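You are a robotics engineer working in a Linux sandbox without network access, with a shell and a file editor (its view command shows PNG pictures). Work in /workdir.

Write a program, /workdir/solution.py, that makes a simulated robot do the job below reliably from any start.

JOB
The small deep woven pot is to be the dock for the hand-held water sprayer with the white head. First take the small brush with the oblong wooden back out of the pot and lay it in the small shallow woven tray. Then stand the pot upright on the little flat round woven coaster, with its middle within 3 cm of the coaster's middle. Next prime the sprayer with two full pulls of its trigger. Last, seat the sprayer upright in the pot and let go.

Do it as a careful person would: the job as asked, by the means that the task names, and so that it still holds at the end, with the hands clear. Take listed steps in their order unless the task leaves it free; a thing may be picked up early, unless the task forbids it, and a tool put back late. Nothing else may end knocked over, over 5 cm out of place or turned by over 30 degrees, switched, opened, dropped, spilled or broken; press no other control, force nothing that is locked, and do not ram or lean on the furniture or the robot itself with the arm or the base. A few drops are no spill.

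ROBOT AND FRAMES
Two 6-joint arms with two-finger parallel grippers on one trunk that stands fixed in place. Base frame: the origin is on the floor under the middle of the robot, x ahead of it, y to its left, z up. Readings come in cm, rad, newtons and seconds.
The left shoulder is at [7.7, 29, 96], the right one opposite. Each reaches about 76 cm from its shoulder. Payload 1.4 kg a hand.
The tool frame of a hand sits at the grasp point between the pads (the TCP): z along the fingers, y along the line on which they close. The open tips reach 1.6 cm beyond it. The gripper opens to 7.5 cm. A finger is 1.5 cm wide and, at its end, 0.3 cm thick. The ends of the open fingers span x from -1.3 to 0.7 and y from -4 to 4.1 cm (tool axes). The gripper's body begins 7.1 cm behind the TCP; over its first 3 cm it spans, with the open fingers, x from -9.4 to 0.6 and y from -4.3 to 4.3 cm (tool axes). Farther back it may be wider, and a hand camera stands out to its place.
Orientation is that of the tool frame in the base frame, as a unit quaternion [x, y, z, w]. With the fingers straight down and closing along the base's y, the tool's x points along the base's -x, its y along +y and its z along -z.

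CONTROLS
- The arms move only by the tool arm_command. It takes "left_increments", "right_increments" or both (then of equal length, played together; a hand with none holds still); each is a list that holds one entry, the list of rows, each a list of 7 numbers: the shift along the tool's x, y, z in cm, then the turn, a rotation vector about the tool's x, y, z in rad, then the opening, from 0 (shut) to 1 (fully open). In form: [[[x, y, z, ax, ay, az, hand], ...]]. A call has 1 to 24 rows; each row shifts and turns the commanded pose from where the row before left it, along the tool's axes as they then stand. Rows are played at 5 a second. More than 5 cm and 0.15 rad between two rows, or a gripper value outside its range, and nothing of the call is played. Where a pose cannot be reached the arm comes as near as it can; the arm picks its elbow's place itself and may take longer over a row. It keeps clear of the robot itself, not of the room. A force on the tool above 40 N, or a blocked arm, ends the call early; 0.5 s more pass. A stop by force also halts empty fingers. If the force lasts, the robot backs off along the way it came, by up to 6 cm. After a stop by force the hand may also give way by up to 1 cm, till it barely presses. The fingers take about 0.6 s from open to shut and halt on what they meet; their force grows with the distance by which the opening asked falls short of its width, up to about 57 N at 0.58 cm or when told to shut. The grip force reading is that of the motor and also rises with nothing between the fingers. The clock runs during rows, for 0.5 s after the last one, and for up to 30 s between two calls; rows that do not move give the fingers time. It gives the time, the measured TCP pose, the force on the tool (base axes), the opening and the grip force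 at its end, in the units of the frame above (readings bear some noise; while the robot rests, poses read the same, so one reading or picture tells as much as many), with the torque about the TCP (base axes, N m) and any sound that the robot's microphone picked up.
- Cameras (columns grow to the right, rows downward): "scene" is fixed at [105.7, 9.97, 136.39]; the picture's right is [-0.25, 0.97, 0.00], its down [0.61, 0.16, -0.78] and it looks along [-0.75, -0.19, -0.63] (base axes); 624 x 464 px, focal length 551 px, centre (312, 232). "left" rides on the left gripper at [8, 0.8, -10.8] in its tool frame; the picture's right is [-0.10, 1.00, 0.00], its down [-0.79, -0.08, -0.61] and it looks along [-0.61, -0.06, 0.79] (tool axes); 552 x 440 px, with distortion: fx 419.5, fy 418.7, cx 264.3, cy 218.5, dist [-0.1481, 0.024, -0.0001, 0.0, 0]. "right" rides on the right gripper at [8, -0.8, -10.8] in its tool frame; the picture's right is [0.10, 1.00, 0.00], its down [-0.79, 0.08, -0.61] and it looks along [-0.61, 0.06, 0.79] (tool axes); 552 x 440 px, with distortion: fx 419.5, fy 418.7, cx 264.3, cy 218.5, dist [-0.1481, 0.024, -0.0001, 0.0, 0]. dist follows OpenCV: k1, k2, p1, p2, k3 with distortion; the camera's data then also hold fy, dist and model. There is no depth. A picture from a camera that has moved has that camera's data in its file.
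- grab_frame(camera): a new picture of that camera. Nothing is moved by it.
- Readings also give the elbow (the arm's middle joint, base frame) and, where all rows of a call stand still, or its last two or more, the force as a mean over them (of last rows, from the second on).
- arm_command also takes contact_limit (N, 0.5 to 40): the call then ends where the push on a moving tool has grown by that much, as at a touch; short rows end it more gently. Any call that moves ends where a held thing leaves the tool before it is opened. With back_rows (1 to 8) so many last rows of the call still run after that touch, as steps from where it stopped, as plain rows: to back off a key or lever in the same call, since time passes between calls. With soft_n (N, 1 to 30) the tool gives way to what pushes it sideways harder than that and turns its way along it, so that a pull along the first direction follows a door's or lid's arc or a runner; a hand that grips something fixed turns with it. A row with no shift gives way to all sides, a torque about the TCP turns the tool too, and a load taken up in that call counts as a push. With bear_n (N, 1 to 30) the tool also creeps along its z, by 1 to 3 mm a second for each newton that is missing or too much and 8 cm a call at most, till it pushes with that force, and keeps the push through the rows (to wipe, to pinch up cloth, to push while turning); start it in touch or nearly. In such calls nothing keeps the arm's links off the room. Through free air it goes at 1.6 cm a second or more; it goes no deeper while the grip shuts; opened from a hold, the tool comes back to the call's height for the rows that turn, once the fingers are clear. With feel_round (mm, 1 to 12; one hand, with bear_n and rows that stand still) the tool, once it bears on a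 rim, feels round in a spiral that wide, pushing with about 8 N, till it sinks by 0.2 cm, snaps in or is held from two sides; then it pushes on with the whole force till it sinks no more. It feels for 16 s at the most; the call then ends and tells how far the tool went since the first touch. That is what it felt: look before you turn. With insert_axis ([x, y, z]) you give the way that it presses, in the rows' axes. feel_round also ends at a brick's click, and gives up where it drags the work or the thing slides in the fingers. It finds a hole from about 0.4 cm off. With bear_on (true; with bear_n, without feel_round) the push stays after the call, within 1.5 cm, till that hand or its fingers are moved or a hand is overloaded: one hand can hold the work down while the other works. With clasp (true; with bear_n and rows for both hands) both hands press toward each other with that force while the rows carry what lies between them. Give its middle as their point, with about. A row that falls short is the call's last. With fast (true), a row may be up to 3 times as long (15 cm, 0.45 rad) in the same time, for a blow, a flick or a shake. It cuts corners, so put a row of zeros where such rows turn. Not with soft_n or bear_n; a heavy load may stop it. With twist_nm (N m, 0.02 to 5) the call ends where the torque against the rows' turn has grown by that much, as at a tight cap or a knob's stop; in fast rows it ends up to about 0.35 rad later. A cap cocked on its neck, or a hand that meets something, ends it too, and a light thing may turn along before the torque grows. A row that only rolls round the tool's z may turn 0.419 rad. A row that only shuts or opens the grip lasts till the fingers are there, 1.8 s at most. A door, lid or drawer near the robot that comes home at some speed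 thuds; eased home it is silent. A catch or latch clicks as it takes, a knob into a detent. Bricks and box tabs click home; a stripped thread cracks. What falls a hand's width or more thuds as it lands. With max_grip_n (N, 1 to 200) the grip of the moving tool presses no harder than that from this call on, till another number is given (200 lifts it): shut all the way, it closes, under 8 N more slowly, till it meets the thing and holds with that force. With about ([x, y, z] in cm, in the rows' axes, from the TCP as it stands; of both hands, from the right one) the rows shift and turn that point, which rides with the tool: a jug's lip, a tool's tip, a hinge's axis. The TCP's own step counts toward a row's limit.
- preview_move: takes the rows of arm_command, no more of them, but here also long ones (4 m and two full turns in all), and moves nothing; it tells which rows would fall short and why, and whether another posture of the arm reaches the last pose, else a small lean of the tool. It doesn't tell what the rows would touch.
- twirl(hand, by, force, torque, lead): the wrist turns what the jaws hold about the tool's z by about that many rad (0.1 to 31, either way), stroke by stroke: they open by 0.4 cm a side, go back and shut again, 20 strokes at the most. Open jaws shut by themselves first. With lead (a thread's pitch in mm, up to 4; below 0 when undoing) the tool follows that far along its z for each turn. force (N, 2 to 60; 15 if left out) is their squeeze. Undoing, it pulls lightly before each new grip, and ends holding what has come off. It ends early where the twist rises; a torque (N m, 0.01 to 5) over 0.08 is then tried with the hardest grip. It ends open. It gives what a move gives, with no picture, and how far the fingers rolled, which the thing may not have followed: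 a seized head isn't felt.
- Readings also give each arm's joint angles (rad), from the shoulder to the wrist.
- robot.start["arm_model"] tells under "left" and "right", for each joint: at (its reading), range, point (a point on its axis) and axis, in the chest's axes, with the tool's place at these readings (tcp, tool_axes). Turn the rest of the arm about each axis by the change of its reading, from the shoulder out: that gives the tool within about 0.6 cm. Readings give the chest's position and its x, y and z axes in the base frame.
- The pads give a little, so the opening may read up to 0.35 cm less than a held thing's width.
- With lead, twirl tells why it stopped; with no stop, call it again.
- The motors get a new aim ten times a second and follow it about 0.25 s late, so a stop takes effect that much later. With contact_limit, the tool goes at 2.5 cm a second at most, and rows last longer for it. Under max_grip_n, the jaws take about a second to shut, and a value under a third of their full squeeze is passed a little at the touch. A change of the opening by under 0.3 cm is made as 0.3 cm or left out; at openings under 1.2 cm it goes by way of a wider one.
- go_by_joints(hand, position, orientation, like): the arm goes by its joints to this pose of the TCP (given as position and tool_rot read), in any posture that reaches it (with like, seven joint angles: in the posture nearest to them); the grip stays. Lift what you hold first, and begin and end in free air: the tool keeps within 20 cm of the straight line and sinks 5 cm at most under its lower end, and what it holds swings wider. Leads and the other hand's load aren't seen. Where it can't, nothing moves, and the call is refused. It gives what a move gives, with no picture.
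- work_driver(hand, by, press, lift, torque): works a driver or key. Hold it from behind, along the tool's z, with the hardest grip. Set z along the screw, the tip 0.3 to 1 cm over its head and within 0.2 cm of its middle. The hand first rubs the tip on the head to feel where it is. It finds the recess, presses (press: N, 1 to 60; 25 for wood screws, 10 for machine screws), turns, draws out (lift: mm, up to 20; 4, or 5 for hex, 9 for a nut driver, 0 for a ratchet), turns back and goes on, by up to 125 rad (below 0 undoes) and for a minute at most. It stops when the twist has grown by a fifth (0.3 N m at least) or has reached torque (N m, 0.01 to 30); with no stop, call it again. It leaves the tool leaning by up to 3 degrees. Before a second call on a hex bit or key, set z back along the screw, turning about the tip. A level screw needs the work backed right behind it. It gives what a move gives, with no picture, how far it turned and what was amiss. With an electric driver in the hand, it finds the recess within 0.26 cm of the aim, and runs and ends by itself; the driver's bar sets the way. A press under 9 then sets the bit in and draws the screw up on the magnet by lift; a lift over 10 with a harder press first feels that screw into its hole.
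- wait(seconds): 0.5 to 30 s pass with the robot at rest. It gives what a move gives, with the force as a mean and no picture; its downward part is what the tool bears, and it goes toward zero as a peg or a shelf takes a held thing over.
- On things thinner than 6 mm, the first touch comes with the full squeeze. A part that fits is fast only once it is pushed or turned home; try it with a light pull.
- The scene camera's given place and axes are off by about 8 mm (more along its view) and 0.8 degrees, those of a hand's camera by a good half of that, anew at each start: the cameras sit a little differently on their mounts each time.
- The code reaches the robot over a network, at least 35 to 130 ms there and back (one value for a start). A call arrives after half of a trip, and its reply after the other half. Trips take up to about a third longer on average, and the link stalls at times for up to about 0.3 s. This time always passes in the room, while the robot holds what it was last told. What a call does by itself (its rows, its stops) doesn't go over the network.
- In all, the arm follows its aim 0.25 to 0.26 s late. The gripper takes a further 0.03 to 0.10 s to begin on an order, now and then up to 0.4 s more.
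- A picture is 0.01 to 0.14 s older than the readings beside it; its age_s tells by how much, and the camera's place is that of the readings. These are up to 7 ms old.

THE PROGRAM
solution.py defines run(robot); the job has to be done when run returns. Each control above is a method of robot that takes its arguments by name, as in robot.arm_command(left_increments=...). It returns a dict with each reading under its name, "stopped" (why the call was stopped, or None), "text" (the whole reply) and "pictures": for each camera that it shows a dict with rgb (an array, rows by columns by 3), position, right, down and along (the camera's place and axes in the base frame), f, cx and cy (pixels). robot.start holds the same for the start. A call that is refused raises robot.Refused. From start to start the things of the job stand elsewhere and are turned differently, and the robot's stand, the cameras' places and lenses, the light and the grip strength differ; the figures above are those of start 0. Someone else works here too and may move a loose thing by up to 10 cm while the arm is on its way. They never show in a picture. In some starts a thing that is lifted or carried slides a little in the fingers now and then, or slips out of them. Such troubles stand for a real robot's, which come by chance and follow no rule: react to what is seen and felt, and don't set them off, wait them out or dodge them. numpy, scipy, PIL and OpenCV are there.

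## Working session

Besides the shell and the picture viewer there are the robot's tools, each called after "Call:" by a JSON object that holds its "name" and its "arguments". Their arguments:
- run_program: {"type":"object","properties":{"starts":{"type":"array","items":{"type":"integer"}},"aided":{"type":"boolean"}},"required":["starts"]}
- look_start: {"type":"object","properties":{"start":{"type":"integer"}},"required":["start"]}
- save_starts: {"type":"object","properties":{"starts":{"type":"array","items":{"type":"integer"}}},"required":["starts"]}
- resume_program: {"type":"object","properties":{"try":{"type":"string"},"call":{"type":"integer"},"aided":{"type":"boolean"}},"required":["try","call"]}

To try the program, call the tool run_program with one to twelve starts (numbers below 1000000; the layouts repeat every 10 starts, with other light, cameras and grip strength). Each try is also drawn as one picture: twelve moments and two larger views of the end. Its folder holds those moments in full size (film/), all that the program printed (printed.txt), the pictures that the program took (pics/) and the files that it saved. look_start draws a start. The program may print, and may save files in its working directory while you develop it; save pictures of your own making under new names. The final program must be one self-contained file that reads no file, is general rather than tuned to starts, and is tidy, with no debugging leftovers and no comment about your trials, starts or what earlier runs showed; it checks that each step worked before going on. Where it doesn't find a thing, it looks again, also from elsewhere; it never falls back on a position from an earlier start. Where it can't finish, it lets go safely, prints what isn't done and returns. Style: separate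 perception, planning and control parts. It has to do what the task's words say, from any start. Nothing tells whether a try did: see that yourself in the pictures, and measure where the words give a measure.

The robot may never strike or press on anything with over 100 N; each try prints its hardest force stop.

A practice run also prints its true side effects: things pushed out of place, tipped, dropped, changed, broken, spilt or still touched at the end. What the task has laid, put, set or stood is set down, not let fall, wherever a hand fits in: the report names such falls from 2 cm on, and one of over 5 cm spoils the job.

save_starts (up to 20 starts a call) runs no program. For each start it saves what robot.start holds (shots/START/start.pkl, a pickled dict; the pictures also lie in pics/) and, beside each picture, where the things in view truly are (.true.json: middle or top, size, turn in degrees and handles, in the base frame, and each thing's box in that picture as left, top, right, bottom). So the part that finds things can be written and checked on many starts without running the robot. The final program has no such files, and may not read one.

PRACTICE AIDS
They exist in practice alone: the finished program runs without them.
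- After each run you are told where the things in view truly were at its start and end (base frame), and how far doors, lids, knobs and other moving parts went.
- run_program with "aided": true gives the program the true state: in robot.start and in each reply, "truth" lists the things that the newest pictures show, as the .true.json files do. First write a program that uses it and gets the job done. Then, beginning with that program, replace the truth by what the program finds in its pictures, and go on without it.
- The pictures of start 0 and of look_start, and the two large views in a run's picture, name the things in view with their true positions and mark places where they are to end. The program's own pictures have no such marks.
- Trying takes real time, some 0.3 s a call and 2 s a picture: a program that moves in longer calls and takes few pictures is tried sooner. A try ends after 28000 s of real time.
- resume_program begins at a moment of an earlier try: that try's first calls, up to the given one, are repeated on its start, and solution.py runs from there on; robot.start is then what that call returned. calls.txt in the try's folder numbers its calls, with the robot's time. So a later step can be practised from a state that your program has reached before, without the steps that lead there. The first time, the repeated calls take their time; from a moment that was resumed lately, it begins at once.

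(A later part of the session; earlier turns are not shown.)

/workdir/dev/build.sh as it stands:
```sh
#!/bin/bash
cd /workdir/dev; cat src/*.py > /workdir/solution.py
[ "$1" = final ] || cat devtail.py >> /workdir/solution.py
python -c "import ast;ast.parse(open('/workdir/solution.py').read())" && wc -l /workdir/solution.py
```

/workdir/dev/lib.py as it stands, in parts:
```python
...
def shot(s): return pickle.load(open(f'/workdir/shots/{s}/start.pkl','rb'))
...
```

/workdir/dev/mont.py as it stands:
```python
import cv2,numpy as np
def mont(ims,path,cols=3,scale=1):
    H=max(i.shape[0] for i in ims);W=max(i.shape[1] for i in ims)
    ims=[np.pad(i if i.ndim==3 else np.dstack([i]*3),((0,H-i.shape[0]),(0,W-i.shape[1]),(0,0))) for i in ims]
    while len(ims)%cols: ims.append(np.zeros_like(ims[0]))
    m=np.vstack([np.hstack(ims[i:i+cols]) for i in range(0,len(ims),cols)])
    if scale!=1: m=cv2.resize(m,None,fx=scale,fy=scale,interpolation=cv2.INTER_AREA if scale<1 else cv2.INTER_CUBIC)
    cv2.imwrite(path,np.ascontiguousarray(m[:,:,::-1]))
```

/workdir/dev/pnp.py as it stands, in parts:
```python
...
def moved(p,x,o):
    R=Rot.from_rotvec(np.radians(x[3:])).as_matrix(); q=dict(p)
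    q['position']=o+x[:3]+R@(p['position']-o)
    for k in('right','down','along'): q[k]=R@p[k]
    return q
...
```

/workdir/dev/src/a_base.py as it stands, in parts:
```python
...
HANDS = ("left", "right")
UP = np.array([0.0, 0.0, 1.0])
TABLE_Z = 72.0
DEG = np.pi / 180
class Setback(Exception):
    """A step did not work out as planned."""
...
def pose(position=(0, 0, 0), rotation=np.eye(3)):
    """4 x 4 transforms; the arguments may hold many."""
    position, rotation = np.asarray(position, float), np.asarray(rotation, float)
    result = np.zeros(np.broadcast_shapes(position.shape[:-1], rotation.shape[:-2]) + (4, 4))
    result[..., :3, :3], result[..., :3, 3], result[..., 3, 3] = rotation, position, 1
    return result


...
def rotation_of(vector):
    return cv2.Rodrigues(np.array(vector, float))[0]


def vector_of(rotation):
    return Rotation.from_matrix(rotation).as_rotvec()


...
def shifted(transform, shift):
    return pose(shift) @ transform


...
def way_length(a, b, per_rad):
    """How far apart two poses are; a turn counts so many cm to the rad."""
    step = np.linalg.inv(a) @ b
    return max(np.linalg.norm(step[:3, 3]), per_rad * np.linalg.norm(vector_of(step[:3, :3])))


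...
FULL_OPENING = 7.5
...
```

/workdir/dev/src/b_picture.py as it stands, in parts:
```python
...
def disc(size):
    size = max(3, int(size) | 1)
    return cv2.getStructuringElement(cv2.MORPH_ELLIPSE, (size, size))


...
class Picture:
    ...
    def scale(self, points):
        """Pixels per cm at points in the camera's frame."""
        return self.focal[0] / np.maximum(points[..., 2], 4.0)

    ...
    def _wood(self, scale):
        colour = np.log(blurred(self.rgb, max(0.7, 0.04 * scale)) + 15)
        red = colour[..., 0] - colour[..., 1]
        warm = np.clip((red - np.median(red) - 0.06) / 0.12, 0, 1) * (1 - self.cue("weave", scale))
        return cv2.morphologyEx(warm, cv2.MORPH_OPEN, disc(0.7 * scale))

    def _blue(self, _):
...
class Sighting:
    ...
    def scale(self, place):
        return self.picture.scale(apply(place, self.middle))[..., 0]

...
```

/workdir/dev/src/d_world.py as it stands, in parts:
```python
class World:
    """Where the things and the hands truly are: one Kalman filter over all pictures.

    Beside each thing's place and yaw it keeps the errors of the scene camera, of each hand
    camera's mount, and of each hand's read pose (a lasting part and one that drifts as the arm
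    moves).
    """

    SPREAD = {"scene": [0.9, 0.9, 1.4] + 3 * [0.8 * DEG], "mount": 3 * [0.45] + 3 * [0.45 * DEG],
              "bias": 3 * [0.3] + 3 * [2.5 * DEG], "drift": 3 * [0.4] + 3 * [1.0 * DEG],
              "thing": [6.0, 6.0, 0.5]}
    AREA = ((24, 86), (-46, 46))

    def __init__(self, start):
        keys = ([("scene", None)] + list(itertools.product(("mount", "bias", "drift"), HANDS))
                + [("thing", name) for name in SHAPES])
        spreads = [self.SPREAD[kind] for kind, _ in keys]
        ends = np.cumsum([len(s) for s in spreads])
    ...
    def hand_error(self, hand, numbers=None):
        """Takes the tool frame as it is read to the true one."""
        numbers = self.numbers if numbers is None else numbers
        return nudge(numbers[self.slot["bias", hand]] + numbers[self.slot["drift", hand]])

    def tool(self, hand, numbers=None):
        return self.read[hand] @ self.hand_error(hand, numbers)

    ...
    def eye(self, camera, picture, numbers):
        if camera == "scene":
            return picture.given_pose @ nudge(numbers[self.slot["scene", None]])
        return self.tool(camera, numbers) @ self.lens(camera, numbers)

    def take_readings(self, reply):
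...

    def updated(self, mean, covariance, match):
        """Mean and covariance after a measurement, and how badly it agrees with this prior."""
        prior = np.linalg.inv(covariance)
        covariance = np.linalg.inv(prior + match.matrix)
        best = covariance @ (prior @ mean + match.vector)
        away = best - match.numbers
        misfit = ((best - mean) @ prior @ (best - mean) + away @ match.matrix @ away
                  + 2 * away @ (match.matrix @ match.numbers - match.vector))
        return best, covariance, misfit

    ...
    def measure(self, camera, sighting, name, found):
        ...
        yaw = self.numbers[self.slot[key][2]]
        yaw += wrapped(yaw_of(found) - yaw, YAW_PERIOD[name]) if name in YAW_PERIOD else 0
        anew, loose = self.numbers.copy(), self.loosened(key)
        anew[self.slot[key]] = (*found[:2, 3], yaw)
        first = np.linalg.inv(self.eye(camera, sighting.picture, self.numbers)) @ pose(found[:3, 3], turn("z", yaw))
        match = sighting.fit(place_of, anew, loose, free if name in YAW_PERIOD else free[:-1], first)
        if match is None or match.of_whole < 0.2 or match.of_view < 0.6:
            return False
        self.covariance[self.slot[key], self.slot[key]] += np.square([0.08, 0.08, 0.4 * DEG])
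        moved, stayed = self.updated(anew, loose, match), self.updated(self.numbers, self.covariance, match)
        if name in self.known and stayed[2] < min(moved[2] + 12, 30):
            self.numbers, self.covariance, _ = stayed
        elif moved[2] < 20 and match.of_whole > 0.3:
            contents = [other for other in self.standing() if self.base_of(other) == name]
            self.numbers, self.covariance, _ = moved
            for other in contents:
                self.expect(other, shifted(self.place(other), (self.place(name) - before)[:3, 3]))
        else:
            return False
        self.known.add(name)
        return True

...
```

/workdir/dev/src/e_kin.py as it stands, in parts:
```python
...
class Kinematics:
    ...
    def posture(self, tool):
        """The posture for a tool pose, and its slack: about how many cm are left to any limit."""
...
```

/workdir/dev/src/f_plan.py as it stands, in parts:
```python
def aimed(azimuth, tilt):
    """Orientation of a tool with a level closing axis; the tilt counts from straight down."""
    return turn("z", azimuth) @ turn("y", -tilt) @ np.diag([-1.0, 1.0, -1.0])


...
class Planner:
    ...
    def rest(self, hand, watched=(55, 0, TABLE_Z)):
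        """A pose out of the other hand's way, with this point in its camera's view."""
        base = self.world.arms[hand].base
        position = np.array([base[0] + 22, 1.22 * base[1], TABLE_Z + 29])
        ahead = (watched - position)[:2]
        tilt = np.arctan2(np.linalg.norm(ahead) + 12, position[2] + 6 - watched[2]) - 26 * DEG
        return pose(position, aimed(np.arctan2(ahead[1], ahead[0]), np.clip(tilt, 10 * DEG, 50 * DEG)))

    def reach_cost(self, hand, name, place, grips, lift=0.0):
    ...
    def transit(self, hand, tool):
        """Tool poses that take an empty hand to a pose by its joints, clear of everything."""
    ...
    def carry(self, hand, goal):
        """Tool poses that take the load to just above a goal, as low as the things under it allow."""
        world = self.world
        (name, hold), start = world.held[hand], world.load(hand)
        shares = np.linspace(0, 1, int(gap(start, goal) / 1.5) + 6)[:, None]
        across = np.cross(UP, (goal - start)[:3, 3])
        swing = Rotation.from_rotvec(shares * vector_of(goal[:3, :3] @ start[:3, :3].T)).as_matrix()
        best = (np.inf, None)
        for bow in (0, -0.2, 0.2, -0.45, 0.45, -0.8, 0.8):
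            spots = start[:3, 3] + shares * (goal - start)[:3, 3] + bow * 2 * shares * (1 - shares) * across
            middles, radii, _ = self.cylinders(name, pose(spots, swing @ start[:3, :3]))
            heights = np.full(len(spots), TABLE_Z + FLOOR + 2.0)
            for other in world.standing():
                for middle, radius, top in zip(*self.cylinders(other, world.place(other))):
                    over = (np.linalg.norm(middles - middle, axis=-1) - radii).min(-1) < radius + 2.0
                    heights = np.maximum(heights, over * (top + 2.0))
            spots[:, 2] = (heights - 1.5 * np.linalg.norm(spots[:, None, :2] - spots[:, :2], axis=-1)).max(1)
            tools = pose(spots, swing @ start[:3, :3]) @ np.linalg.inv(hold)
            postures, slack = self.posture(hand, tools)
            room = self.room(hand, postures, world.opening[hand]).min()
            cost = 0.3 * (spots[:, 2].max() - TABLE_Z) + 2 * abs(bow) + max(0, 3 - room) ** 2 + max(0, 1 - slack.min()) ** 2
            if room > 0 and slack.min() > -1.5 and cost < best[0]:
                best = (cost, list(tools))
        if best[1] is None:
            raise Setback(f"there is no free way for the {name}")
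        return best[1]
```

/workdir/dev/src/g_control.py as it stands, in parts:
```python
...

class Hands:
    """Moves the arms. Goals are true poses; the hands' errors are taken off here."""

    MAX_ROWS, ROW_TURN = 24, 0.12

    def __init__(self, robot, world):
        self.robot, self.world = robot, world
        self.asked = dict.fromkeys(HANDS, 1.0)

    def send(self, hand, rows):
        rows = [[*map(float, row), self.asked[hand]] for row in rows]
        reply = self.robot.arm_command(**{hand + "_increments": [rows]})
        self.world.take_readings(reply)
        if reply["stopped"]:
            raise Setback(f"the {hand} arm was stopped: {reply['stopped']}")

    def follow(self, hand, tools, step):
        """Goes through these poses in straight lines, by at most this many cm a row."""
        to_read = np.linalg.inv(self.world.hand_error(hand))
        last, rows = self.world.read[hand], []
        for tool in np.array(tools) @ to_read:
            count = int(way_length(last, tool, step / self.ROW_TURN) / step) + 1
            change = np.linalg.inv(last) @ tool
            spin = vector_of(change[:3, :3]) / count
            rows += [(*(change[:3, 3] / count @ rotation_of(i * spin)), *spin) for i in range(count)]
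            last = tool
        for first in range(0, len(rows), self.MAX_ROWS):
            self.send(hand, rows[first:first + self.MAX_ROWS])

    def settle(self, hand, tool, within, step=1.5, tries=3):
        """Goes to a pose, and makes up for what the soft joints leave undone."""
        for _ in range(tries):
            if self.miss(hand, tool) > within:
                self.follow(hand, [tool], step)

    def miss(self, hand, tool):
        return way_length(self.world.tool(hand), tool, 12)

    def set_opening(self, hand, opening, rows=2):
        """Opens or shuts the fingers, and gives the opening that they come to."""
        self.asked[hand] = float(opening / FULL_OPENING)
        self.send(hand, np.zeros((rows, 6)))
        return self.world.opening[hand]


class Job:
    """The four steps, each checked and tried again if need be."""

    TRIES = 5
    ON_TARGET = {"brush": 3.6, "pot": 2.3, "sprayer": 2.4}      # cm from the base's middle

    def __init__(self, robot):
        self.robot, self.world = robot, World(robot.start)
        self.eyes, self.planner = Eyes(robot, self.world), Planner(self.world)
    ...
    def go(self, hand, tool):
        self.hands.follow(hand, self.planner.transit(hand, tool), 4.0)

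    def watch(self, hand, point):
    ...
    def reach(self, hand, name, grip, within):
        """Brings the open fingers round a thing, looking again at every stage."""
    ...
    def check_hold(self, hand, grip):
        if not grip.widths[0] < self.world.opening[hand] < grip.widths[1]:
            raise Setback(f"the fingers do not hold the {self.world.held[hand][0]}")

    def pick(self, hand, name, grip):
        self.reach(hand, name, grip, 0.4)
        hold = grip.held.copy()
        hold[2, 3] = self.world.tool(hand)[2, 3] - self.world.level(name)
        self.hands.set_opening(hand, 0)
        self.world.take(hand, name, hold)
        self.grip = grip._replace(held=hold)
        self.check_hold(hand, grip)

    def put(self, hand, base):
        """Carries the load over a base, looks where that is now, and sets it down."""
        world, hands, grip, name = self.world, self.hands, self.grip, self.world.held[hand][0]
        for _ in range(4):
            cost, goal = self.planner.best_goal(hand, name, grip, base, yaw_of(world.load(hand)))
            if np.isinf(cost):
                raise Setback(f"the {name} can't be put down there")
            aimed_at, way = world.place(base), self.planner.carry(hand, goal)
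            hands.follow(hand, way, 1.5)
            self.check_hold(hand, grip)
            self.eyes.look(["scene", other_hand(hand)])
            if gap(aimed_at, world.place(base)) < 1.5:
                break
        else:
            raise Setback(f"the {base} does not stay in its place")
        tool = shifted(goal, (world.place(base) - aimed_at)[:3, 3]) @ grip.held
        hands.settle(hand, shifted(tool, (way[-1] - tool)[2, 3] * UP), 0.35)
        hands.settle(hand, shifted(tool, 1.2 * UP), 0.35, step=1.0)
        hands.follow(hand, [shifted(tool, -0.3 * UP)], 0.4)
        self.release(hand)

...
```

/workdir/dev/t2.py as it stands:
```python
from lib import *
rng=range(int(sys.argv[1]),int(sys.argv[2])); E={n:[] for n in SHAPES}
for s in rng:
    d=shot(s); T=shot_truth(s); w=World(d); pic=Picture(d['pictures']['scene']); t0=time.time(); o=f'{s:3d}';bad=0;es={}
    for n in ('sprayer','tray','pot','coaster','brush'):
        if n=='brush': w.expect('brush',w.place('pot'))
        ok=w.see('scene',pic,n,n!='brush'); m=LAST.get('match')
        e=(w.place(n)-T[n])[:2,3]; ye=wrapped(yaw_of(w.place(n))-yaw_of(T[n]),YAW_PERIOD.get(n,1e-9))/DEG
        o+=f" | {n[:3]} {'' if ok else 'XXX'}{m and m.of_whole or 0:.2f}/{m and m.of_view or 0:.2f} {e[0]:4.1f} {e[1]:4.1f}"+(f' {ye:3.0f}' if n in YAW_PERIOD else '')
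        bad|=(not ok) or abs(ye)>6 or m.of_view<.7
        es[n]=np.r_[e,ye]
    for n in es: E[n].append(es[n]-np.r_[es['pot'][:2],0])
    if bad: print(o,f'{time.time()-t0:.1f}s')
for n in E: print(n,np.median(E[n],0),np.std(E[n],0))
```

View /workdir/view/a.png

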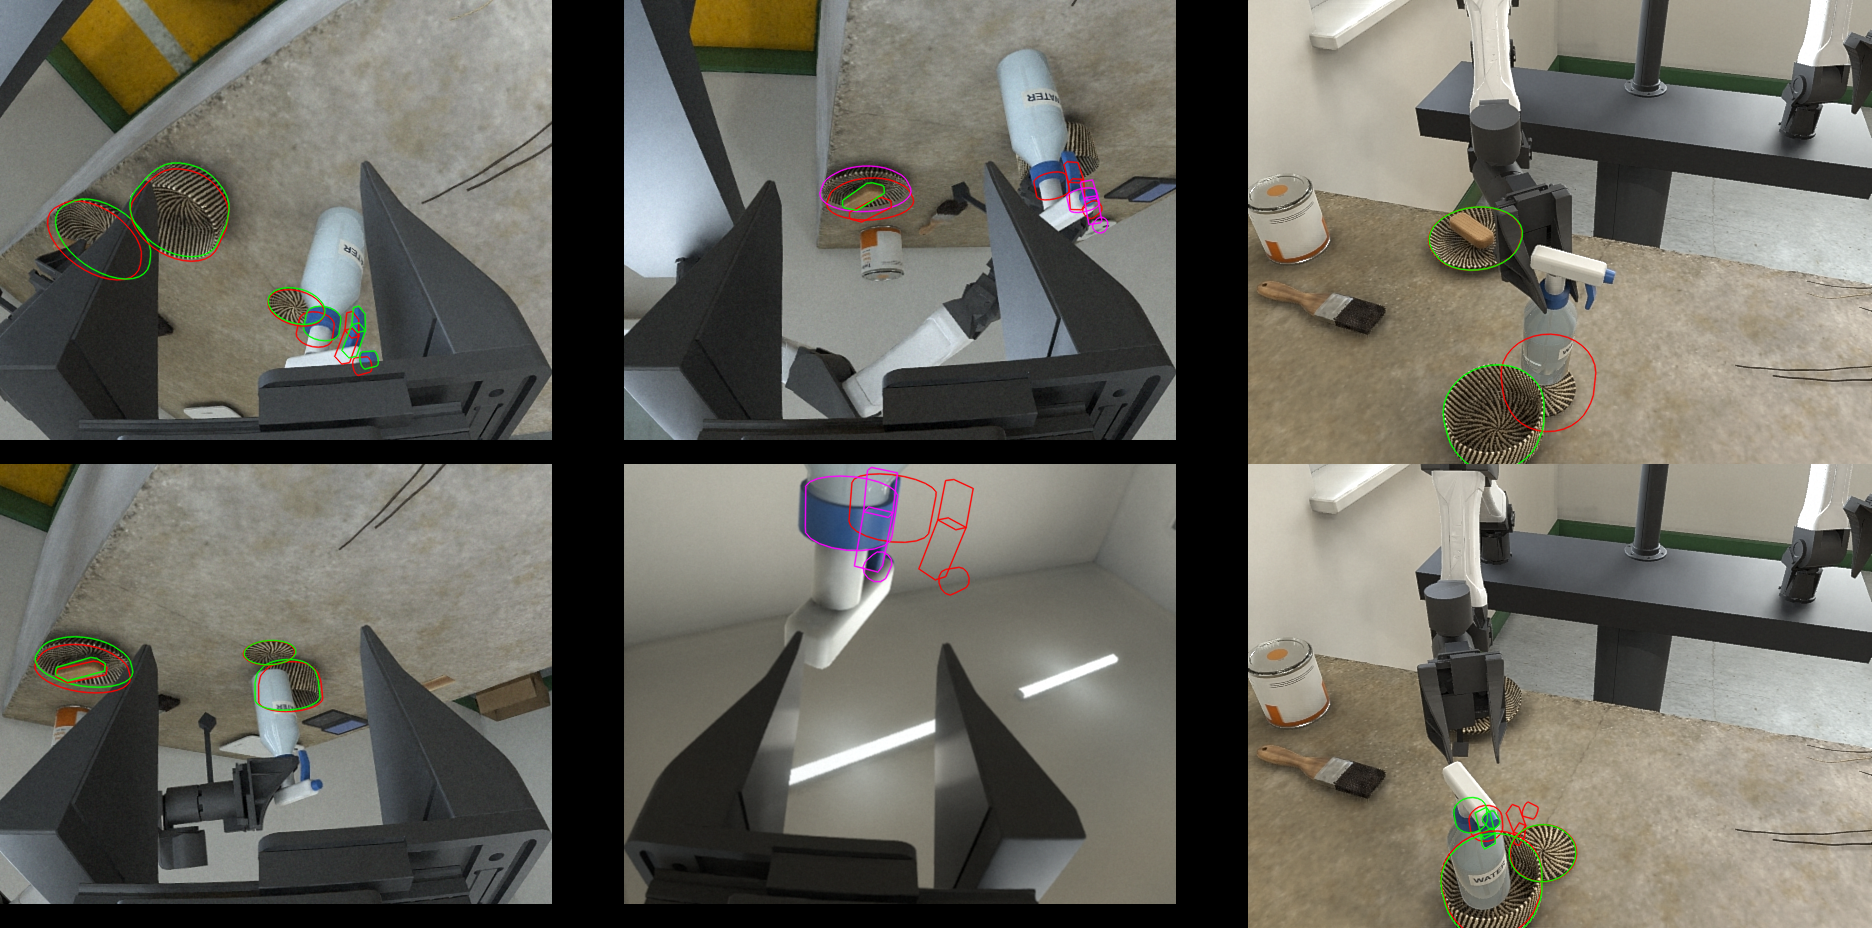

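```bash
cd /workdir/dev; cat > t9.py <<'E'
from lib import *
w=World(shot(0)); k=w.arms['left']
for x,y,z in ((28,36.6,101),(30,36,96),(32,36,97),(32,33,97),(34,36,98),(30,33,94),(34,38,96)):
    print((x,y,z),[[round(float(k.posture(pose((x,y,z),aimed(a*DEG,t*DEG)))[1]),1) for t in (15,30,45)] for a in (-85,-60,-30,10)])
E
python t9.py
```

```text
(28, 36.6, 101) [[0.2, -1.6, -4.1], [1.9, 1.6, 0.3], [3.6, 5.5, 6.9], [4.8, 8.2, 11.0]]
(30, 36, 96) [[3.5, 1.7, -2.1], [5.2, 5.2, 4.3], [6.9, 9.1, 10.8], [8.0, 11.6, 8.3]]
(32, 36, 97) [[3.0, 1.4, -1.4], [4.7, 5.0, 4.4], [6.5, 9.0, 11.5], [7.6, 11.5, 9.4]]
(32, 33, 97) [[3.4, 2.3, 0.2], [5.1, 5.9, 5.9], [6.8, 9.6, 11.0], [7.5, 11.3, 9.2]]
(34, 36, 98) [[2.4, 0.9, -1.4], [4.2, 4.7, 4.4], [6.0, 8.8, 11.7], [7.0, 11.2, 10.6]]
(30, 33, 94) [[5.1, 3.5, -0.3], [6.8, 7.3, 7.0], [8.4, 10.9, 8.8], [9.2, 10.4, 7.0]]
(34, 38, 96) [[3.3, 1.5, -1.8], [5.1, 5.3, 4.7], [7.0, 9.6, 12.3], [8.2, 12.5, 9.7]]
```

```bash
cd /workdir/dev; python - <<'E'
p='src/f_plan.py'; s=open(p).read()
s=s.replace('''        position = np.array([base[0] + 22, 1.22 * base[1], TABLE_Z + 29])
        ahead = (watched - position)[:2]
        tilt = np.arctan2(np.linalg.norm(ahead) + 12, position[2] + 6 - watched[2]) - 26 * DEG
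        return pose(position, aimed(np.arctan2(ahead[1], ahead[0]), np.clip(tilt, 10 * DEG, 50 * DEG)))
''','''        position = np.array([base[0] + 24, 1.15 * base[1], TABLE_Z + 25])
        ahead = (watched - position)[:2]
        tilt = np.arctan2(np.linalg.norm(ahead) + 12, position[2] + 6 - watched[2]) - 26 * DEG
        azimuth = np.arctan2(ahead[1], ahead[0])
        return pose(position, aimed(np.clip(azimuth, -60 * DEG, 60 * DEG), np.clip(tilt, 10 * DEG, 45 * DEG)))
''')
s=s.replace("heights = np.maximum(heights, over * (top + 2.0))","heights = np.maximum(heights, over * (top + 2.3))")
open(p,'w').write(s)

p='src/b_picture.py'; s=open(p).read()
s=s.replace('''        return cv2.morphologyEx(warm, cv2.MORPH_OPEN, disc(0.7 * scale))
''','''        light = warm * np.exp(colour[..., 0])
        brightest = cv2.dilate(cv2.morphologyEx(light, cv2.MORPH_OPEN, disc(0.7 * scale)), np.ones((int(4 * scale),) * 2))
        warm *= np.clip((np.exp(colour[..., 0]) / (brightest + 1) - 0.35) / 0.2, 0, 1)
        return cv2.morphologyEx(warm, cv2.MORPH_OPEN, disc(0.7 * scale))
''')
open(p,'w').write(s)

p='src/d_world.py'; s=open(p).read()
s=s.replace('''3 * [0.4] + 3 * [1.0 * DEG]''','''3 * [0.4] + 3 * [1.4 * DEG]''')
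s=s.replace('''        self.covariance[self.slot[key], self.slot[key]] += np.square([0.08, 0.08, 0.4 * DEG])
''','''        match = self.softened(match, self.slot[key], (0.05 + 2 / sighting.scale(first)) * np.array([1, 1, 0.15]))
        self.covariance[self.slot[key], self.slot[key]] += np.square([0.06, 0.06, 0.3 * DEG])
''')
s=s.replace('''        elif moved[2] < 20 and match.of_whole > 0.3:
''','''        elif moved[2] < 20 and match.of_whole > 0.3 and np.diag(moved[1])[self.slot[key][:2]].sum() < 9:
''')
s=s.replace('''    def updated(self, mean''','''    @staticmethod
    def softened(match, slot, spread):
        """The match, allowing for a bias of this spread in what it tells about one slot."""
        across = match.matrix[:, slot]
        gain = across @ np.linalg.inv(across[slot] + np.diag(spread ** -2.0))
        return match._replace(matrix=match.matrix - gain @ across.T, vector=match.vector - gain @ match.vector[slot])

    def updated(self, mean''')
open(p,'w').write(s)

p='src/g_control.py'; s=open(p).read()
a=s.index('class Hands'); b=s.index('class Job')
s=s[:a]+'''class Hands:
    """Moves the arms. Goals are true poses; the hands' errors are taken off here.

    The joints are soft, so every call starts from the measured pose. While a hand is loaded, its
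    command has to lead that pose by centimetres; this lead is kept track of.
    """

    ROW_TURN = 0.12

    def __init__(self, robot, world):
        self.robot, self.world = robot, world
        self.asked = dict.fromkeys(HANDS, 1.0)
        self.lead = dict.fromkeys(HANDS, np.eye(4))

    def led(self, hand, read):
        """The command that takes the hand to this pose: the lead's shift is in the base's axes."""
        return pose(read[:3, 3] + self.lead[hand][:3, 3], read[:3, :3] @ self.lead[hand][:3, :3])

    def send(self, hand, commands):
        """Plays one row for each of these commanded poses."""
        last, rows = self.led(hand, self.world.read[hand]), []
        for command in commands:
            step, last = np.linalg.inv(last) @ command, command
            rows.append([*step[:3, 3].tolist(), *vector_of(step[:3, :3]).tolist(), self.asked[hand]])
        reply = self.robot.arm_command(**{hand + "_increments": [rows]})
        self.world.take_readings(reply)
        read, short = self.world.read[hand], "out of reach" in reply["text"]
        if hand not in self.world.held:
            self.lead[hand] = np.eye(4)
        elif not short and not reply["stopped"]:
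            self.lead[hand] = pose((last - read)[:3, 3], read[:3, :3].T @ last[:3, :3])
        if reply["stopped"]:
            raise Setback(f"the {hand} arm was stopped: {reply['stopped']}")
        return not short

    def divided(self, start, ends, step):
        """Poses along straight lines through the ends, at most a row apart."""
        poses = []
        for end in ends:
            count = int(way_length(start, end, step / self.ROW_TURN) / step) + 1
            spin = vector_of(start[:3, :3].T @ end[:3, :3])
            poses += [pose((start + share * (end - start))[:3, 3], start[:3, :3] @ rotation_of(share * spin))
                      for share in np.arange(1, count + 1) / count]
            start = end
        return poses

    def follow(self, hand, tools, step, per_call=18):
        """Goes through these poses by at most this many cm a row; tells whether all were in reach."""
        way = self.divided(self.world.read[hand], np.array(tools) @ np.linalg.inv(self.world.hand_error(hand)), step)
        while way:
            part = self.divided(self.world.read[hand], way[:per_call], 1.1 * step)[:24]
            if not self.send(hand, [self.led(hand, read) for read in part]):
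                return False
            way = way[per_call:]
        return True

    def miss(self, hand, tool, height_counts=1.0):
        now = self.world.tool(hand)
        return way_length(now, shifted(tool, (1 - height_counts) * (now - tool)[2, 3] * UP), 12)

    def settle(self, hand, tool, within, step=1.5, tries=3, height_counts=0.6):
        """Goes to a pose, and makes up for what the soft joints leave undone."""
        for _ in range(tries):
            if self.miss(hand, tool, height_counts) > within:
                self.follow(hand, [tool], step)

    def set_opening(self, hand, opening, rows=2):
        """Opens or shuts the fingers, and gives the opening that they come to."""
        self.asked[hand] = float(opening / FULL_OPENING)
        self.send(hand, rows * [self.led(hand, self.world.read[hand])])
        return self.world.opening[hand]

    def take_weight(self, hand, height=2.0):
        """Lifts in short steps, so that the hand stays level while the load comes on it."""
        top = shifted(self.world.tool(hand), height * UP)
        for _ in range(7):
            left = (top - self.world.tool(hand))[2, 3]
            if left > 0.5:
                self.follow(hand, [shifted(top, min(0, 1.5 - left) * UP)], 0.8)

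    def touch_down(self, hand, depth):
        """Lowers the load until it stands, and lets the ground take its weight over."""
        lowest = self.world.tool(hand)[2, 3] - depth
        for _ in range(int(depth / 0.4) + 1):
            before = self.world.tool(hand)
            self.follow(hand, [shifted(before, -0.7 * UP)], 0.4)
            if not lowest < self.world.tool(hand)[2, 3] < before[2, 3] - 0.2:
                break
        read = self.world.read[hand]
        self.send(hand, self.divided(self.led(hand, read), [shifted(read, -0.2 * UP)], 0.8)[:24])


'''+s[b:]
s=s.replace('''        self.hands.follow(hand, self.planner.transit(hand, tool), 4.0)
''','''        if not any(self.hands.follow(hand, self.planner.transit(hand, tool), 4.0) for _ in range(3)):
            raise Setback(f"the {hand} arm falls short")
''')
s=s.replace('''        self.grip = grip._replace(held=hold)
        self.check_hold(hand, grip)
''','''        self.grip = grip._replace(held=hold)
        self.check_hold(hand, grip)
        self.hands.take_weight(hand)
''')
s=s.replace("hands.follow(hand, way, 1.5)","hands.follow(hand, way, 1.8, per_call=5)")
s=s.replace('''        hands.settle(hand, shifted(tool, (way[-1] - tool)[2, 3] * UP), 0.35)
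        hands.settle(hand, shifted(tool, 1.2 * UP), 0.35, step=1.0)
        hands.follow(hand, [shifted(tool, -0.3 * UP)], 0.4)
''','''        hands.settle(hand, shifted(tool, (way[-1] - tool)[2, 3] * UP), 0.4, height_counts=0.2)
        hands.follow(hand, [shifted(tool, 1.2 * UP)], 1.0)
        hands.follow(hand, [shifted(tool, 0.5 * UP)], 0.8)
        hands.touch_down(hand, 2.5)
''')
open(p,'w').write(s)
E
./build.sh; python t2.py 0 60
```

```text
1206 /workdir/solution.py
  0 | spr 0.53/0.90 -1.7  0.4  -2 | tra 0.98/0.98 -2.1 -0.2 | pot 0.95/0.95 -1.3  0.1 | coa 1.00/1.00 -1.1  0.3 | bru 0.53/0.74 -2.2  0.2 -13 1.3s
  1 | spr 0.60/0.96 -0.8  1.8  -1 | tra 1.00/1.00 -1.1  1.3 | pot 0.83/0.83 -0.2  1.7 | coa 1.00/1.00 -0.6  1.4 | bru 0.50/0.70 -1.0  1.7   4 1.0s
  4 | spr 0.49/0.94 -0.5  2.6   1 | tra 0.98/0.98 -0.0  2.3 | pot 0.93/0.93  0.2  2.1 | coa 1.00/1.00 -0.0  2.2 | bru 0.75/0.92 -0.6  2.4  10 0.9s
  5 | spr 0.54/0.96 -0.5  0.8   3 | tra 0.97/0.97  0.2  0.3 | pot 0.70/0.81  0.8  0.9 | coa 1.00/1.00  0.8  0.7 | bru 0.53/0.70  0.4  0.5   2 0.8s
  8 | spr 0.31/0.82 -0.3 -1.2   1 | tra 1.00/1.00 -0.7 -1.0 | pot 0.98/0.98 -0.1 -1.5 | coa 1.00/1.00 -0.4 -1.4 | bru 0.45/0.75 -0.7 -1.1  11 0.7s
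  9 | spr 0.55/0.97 -0.0  1.1   1 | tra 0.97/0.97  0.1  0.6 | pot 1.00/1.00  0.6  0.7 | coa 1.00/1.00  0.4  0.8 | bru 0.50/0.68  0.0  0.9   1 0.6s
 17 | spr 0.59/0.97  0.1  0.1   1 | tra 1.00/1.00 -0.3 -0.2 | pot 0.90/0.90  0.1 -0.2 | coa 1.00/1.00  0.4 -0.0 | bru 0.45/0.68 -0.6  0.0  -7 0.8s
 18 | spr 0.56/0.97  1.3 -0.0  -0 | tra 0.98/0.98  0.9 -0.4 | pot 1.00/1.00  1.8 -0.4 | coa 1.00/1.00  1.4 -0.7 | bru 0.48/0.64  0.6 -0.2  13 0.8s
 19 | spr 0.56/0.91 -1.7 -2.3  -1 | tra 1.00/1.00 -2.2 -3.5 | pot 0.95/0.95 -1.4 -2.8 | coa 1.00/1.00 -1.5 -2.6 | bru 0.48/0.67 -2.9 -2.6 -17 0.8s
 22 | spr 0.53/0.90 -0.8  0.5  -0 | tra 0.98/0.98 -1.1 -0.2 | pot 0.85/0.85 -0.3 -0.2 | coa 1.00/1.00 -0.3 -0.1 | bru 0.68/0.85 -1.5  0.3  -9 0.5s
 29 | spr 0.53/0.95 -1.4  1.8  -0 | tra 0.97/0.97 -1.0  1.5 | pot 0.98/0.98 -0.9  1.3 | coa 1.00/1.00 -1.3  1.8 | bru 0.47/0.76 -1.8  1.7  13 1.5s
 30 | spr 0.52/0.95 -3.2 -0.3  -1 | tra 0.98/0.98 -3.0 -0.6 | pot 0.87/0.87 -2.5 -0.6 | coa 1.00/1.00 -2.7 -0.3 | bru 0.63/0.72 -3.1 -0.6  12 0.8s
 32 | spr 0.53/0.94 -2.1  2.0  -0 | tra 0.98/0.98 -2.1  2.0 | pot 0.93/0.93 -1.5  1.9 | coa 1.00/1.00 -1.9  1.7 | bru 0.68/0.87 -2.5  2.0  10 0.8s
 36 | spr 0.50/0.88  0.5 -0.9  -1 | tra 0.97/0.97  0.4 -1.5 | pot 0.98/0.98  1.0 -1.3 | coa 1.00/1.00  0.8 -1.2 | bru 0.62/0.79  0.2 -1.2  -6 0.8s
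 40 | spr 0.55/0.94 -1.6  1.1  -0 | tra 0.98/0.98 -1.6  0.3 | pot 0.75/0.75 -1.0  0.6 | coa 1.00/1.00 -1.1  1.1 | bru 0.55/0.69 -2.1  0.9 -13 1.0s
 41 | spr 0.51/0.92 -0.1  0.8   1 | tra 0.82/0.82  0.3  1.0 | pot 0.93/0.93  0.5  0.9 | coa 1.00/1.00  0.3  0.6 | bru 0.50/0.64 -0.1  0.9   3 0.8s
 42 | spr 0.55/0.95  0.8  0.1   1 | tra 0.98/0.98  1.8 -0.3 | pot 1.00/1.00  2.0 -0.4 | coa 1.00/1.00  1.7 -0.2 | bru 0.50/0.68  1.5 -0.3   4 0.9s
 43 | spr 0.36/0.64 -1.4 -0.8   1 | tra 0.97/0.97 -0.5 -1.0 | pot 0.83/0.83 -0.6 -1.1 | coa 1.00/1.00 -1.1 -0.4 | bru 0.60/0.80 -1.5 -0.7  14 0.8s
 44 | spr 0.53/0.89 -1.4 -0.7   0 | tra 0.92/0.92 -1.6 -1.3 | pot 0.82/0.82 -1.2 -1.2 | coa 1.00/1.00 -1.2 -0.8 | bru 0.58/0.76 -2.4 -1.0 -12 0.7s
 45 | spr 0.54/0.94 -2.0 -0.6  -0 | tra 0.97/0.97 -1.7 -1.2 | pot 1.00/1.00 -1.2 -1.1 | coa 1.00/1.00 -1.3 -0.9 | bru 0.55/0.80 -1.8 -0.8   9 0.6s
 47 | spr 0.56/0.97 -0.7 -0.3   1 | tra 0.98/0.98 -1.0 -0.7 | pot 0.62/0.71 -0.0 -0.0 | coa 1.00/1.00 -0.2 -0.3 | bru 0.50/0.67 -0.6 -0.5   0 0.8s
 48 | spr 0.57/0.94 -0.5  0.0  -1 | tra 0.98/0.98 -1.2 -0.8 | pot 0.97/0.97 -0.2 -0.5 | coa 1.00/1.00 -0.5 -0.6 | bru 0.47/0.65 -1.5 -0.5  15 1.2s
 49 | spr 0.57/0.94 -1.3  1.5  -1 | tra 1.00/1.00 -1.5  0.6 | pot 0.92/0.92 -0.8  1.0 | coa 1.00/1.00 -1.0  1.3 | bru 0.53/0.67 -2.1  1.3 -14 0.8s
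 51 | spr 0.46/0.92  0.6  0.2   1 | tra 0.95/0.95  1.3  0.1 | pot 0.78/0.78  1.4  0.2 | coa 1.00/1.00  1.0  0.2 | bru 0.60/0.69  0.6  0.3  -6 1.0s
 57 | spr 0.34/0.63  0.7  2.4  -4 | tra 0.97/0.97  1.0  1.7 | pot 0.87/0.87  0.6  1.5 | coa 1.00/1.00  1.1  2.3 | bru 0.68/1.00  1.2  2.1   3 0.7s
 59 | spr 0.49/0.95  0.0  1.0   1 | tra 1.00/1.00  0.4  0.7 | pot 1.00/1.00  0.5  0.7 | coa 1.00/1.00  0.4  1.0 | bru 0.55/0.67  0.1  0.7   4 0.7s
tray [-0.41 -0.04  0.  ] [0.34 0.29 0.  ]
pot [ 0.  0. -0.] [0. 0. 0.]
coaster [-0.16  0.12 -0.  ] [0.28 0.31 0.  ]
brush [-0.6   0.11  3.03] [0.44 0.23 6.75]
sprayer [-0.49  0.32  0.04] [0.43 0.3  1.26]
```

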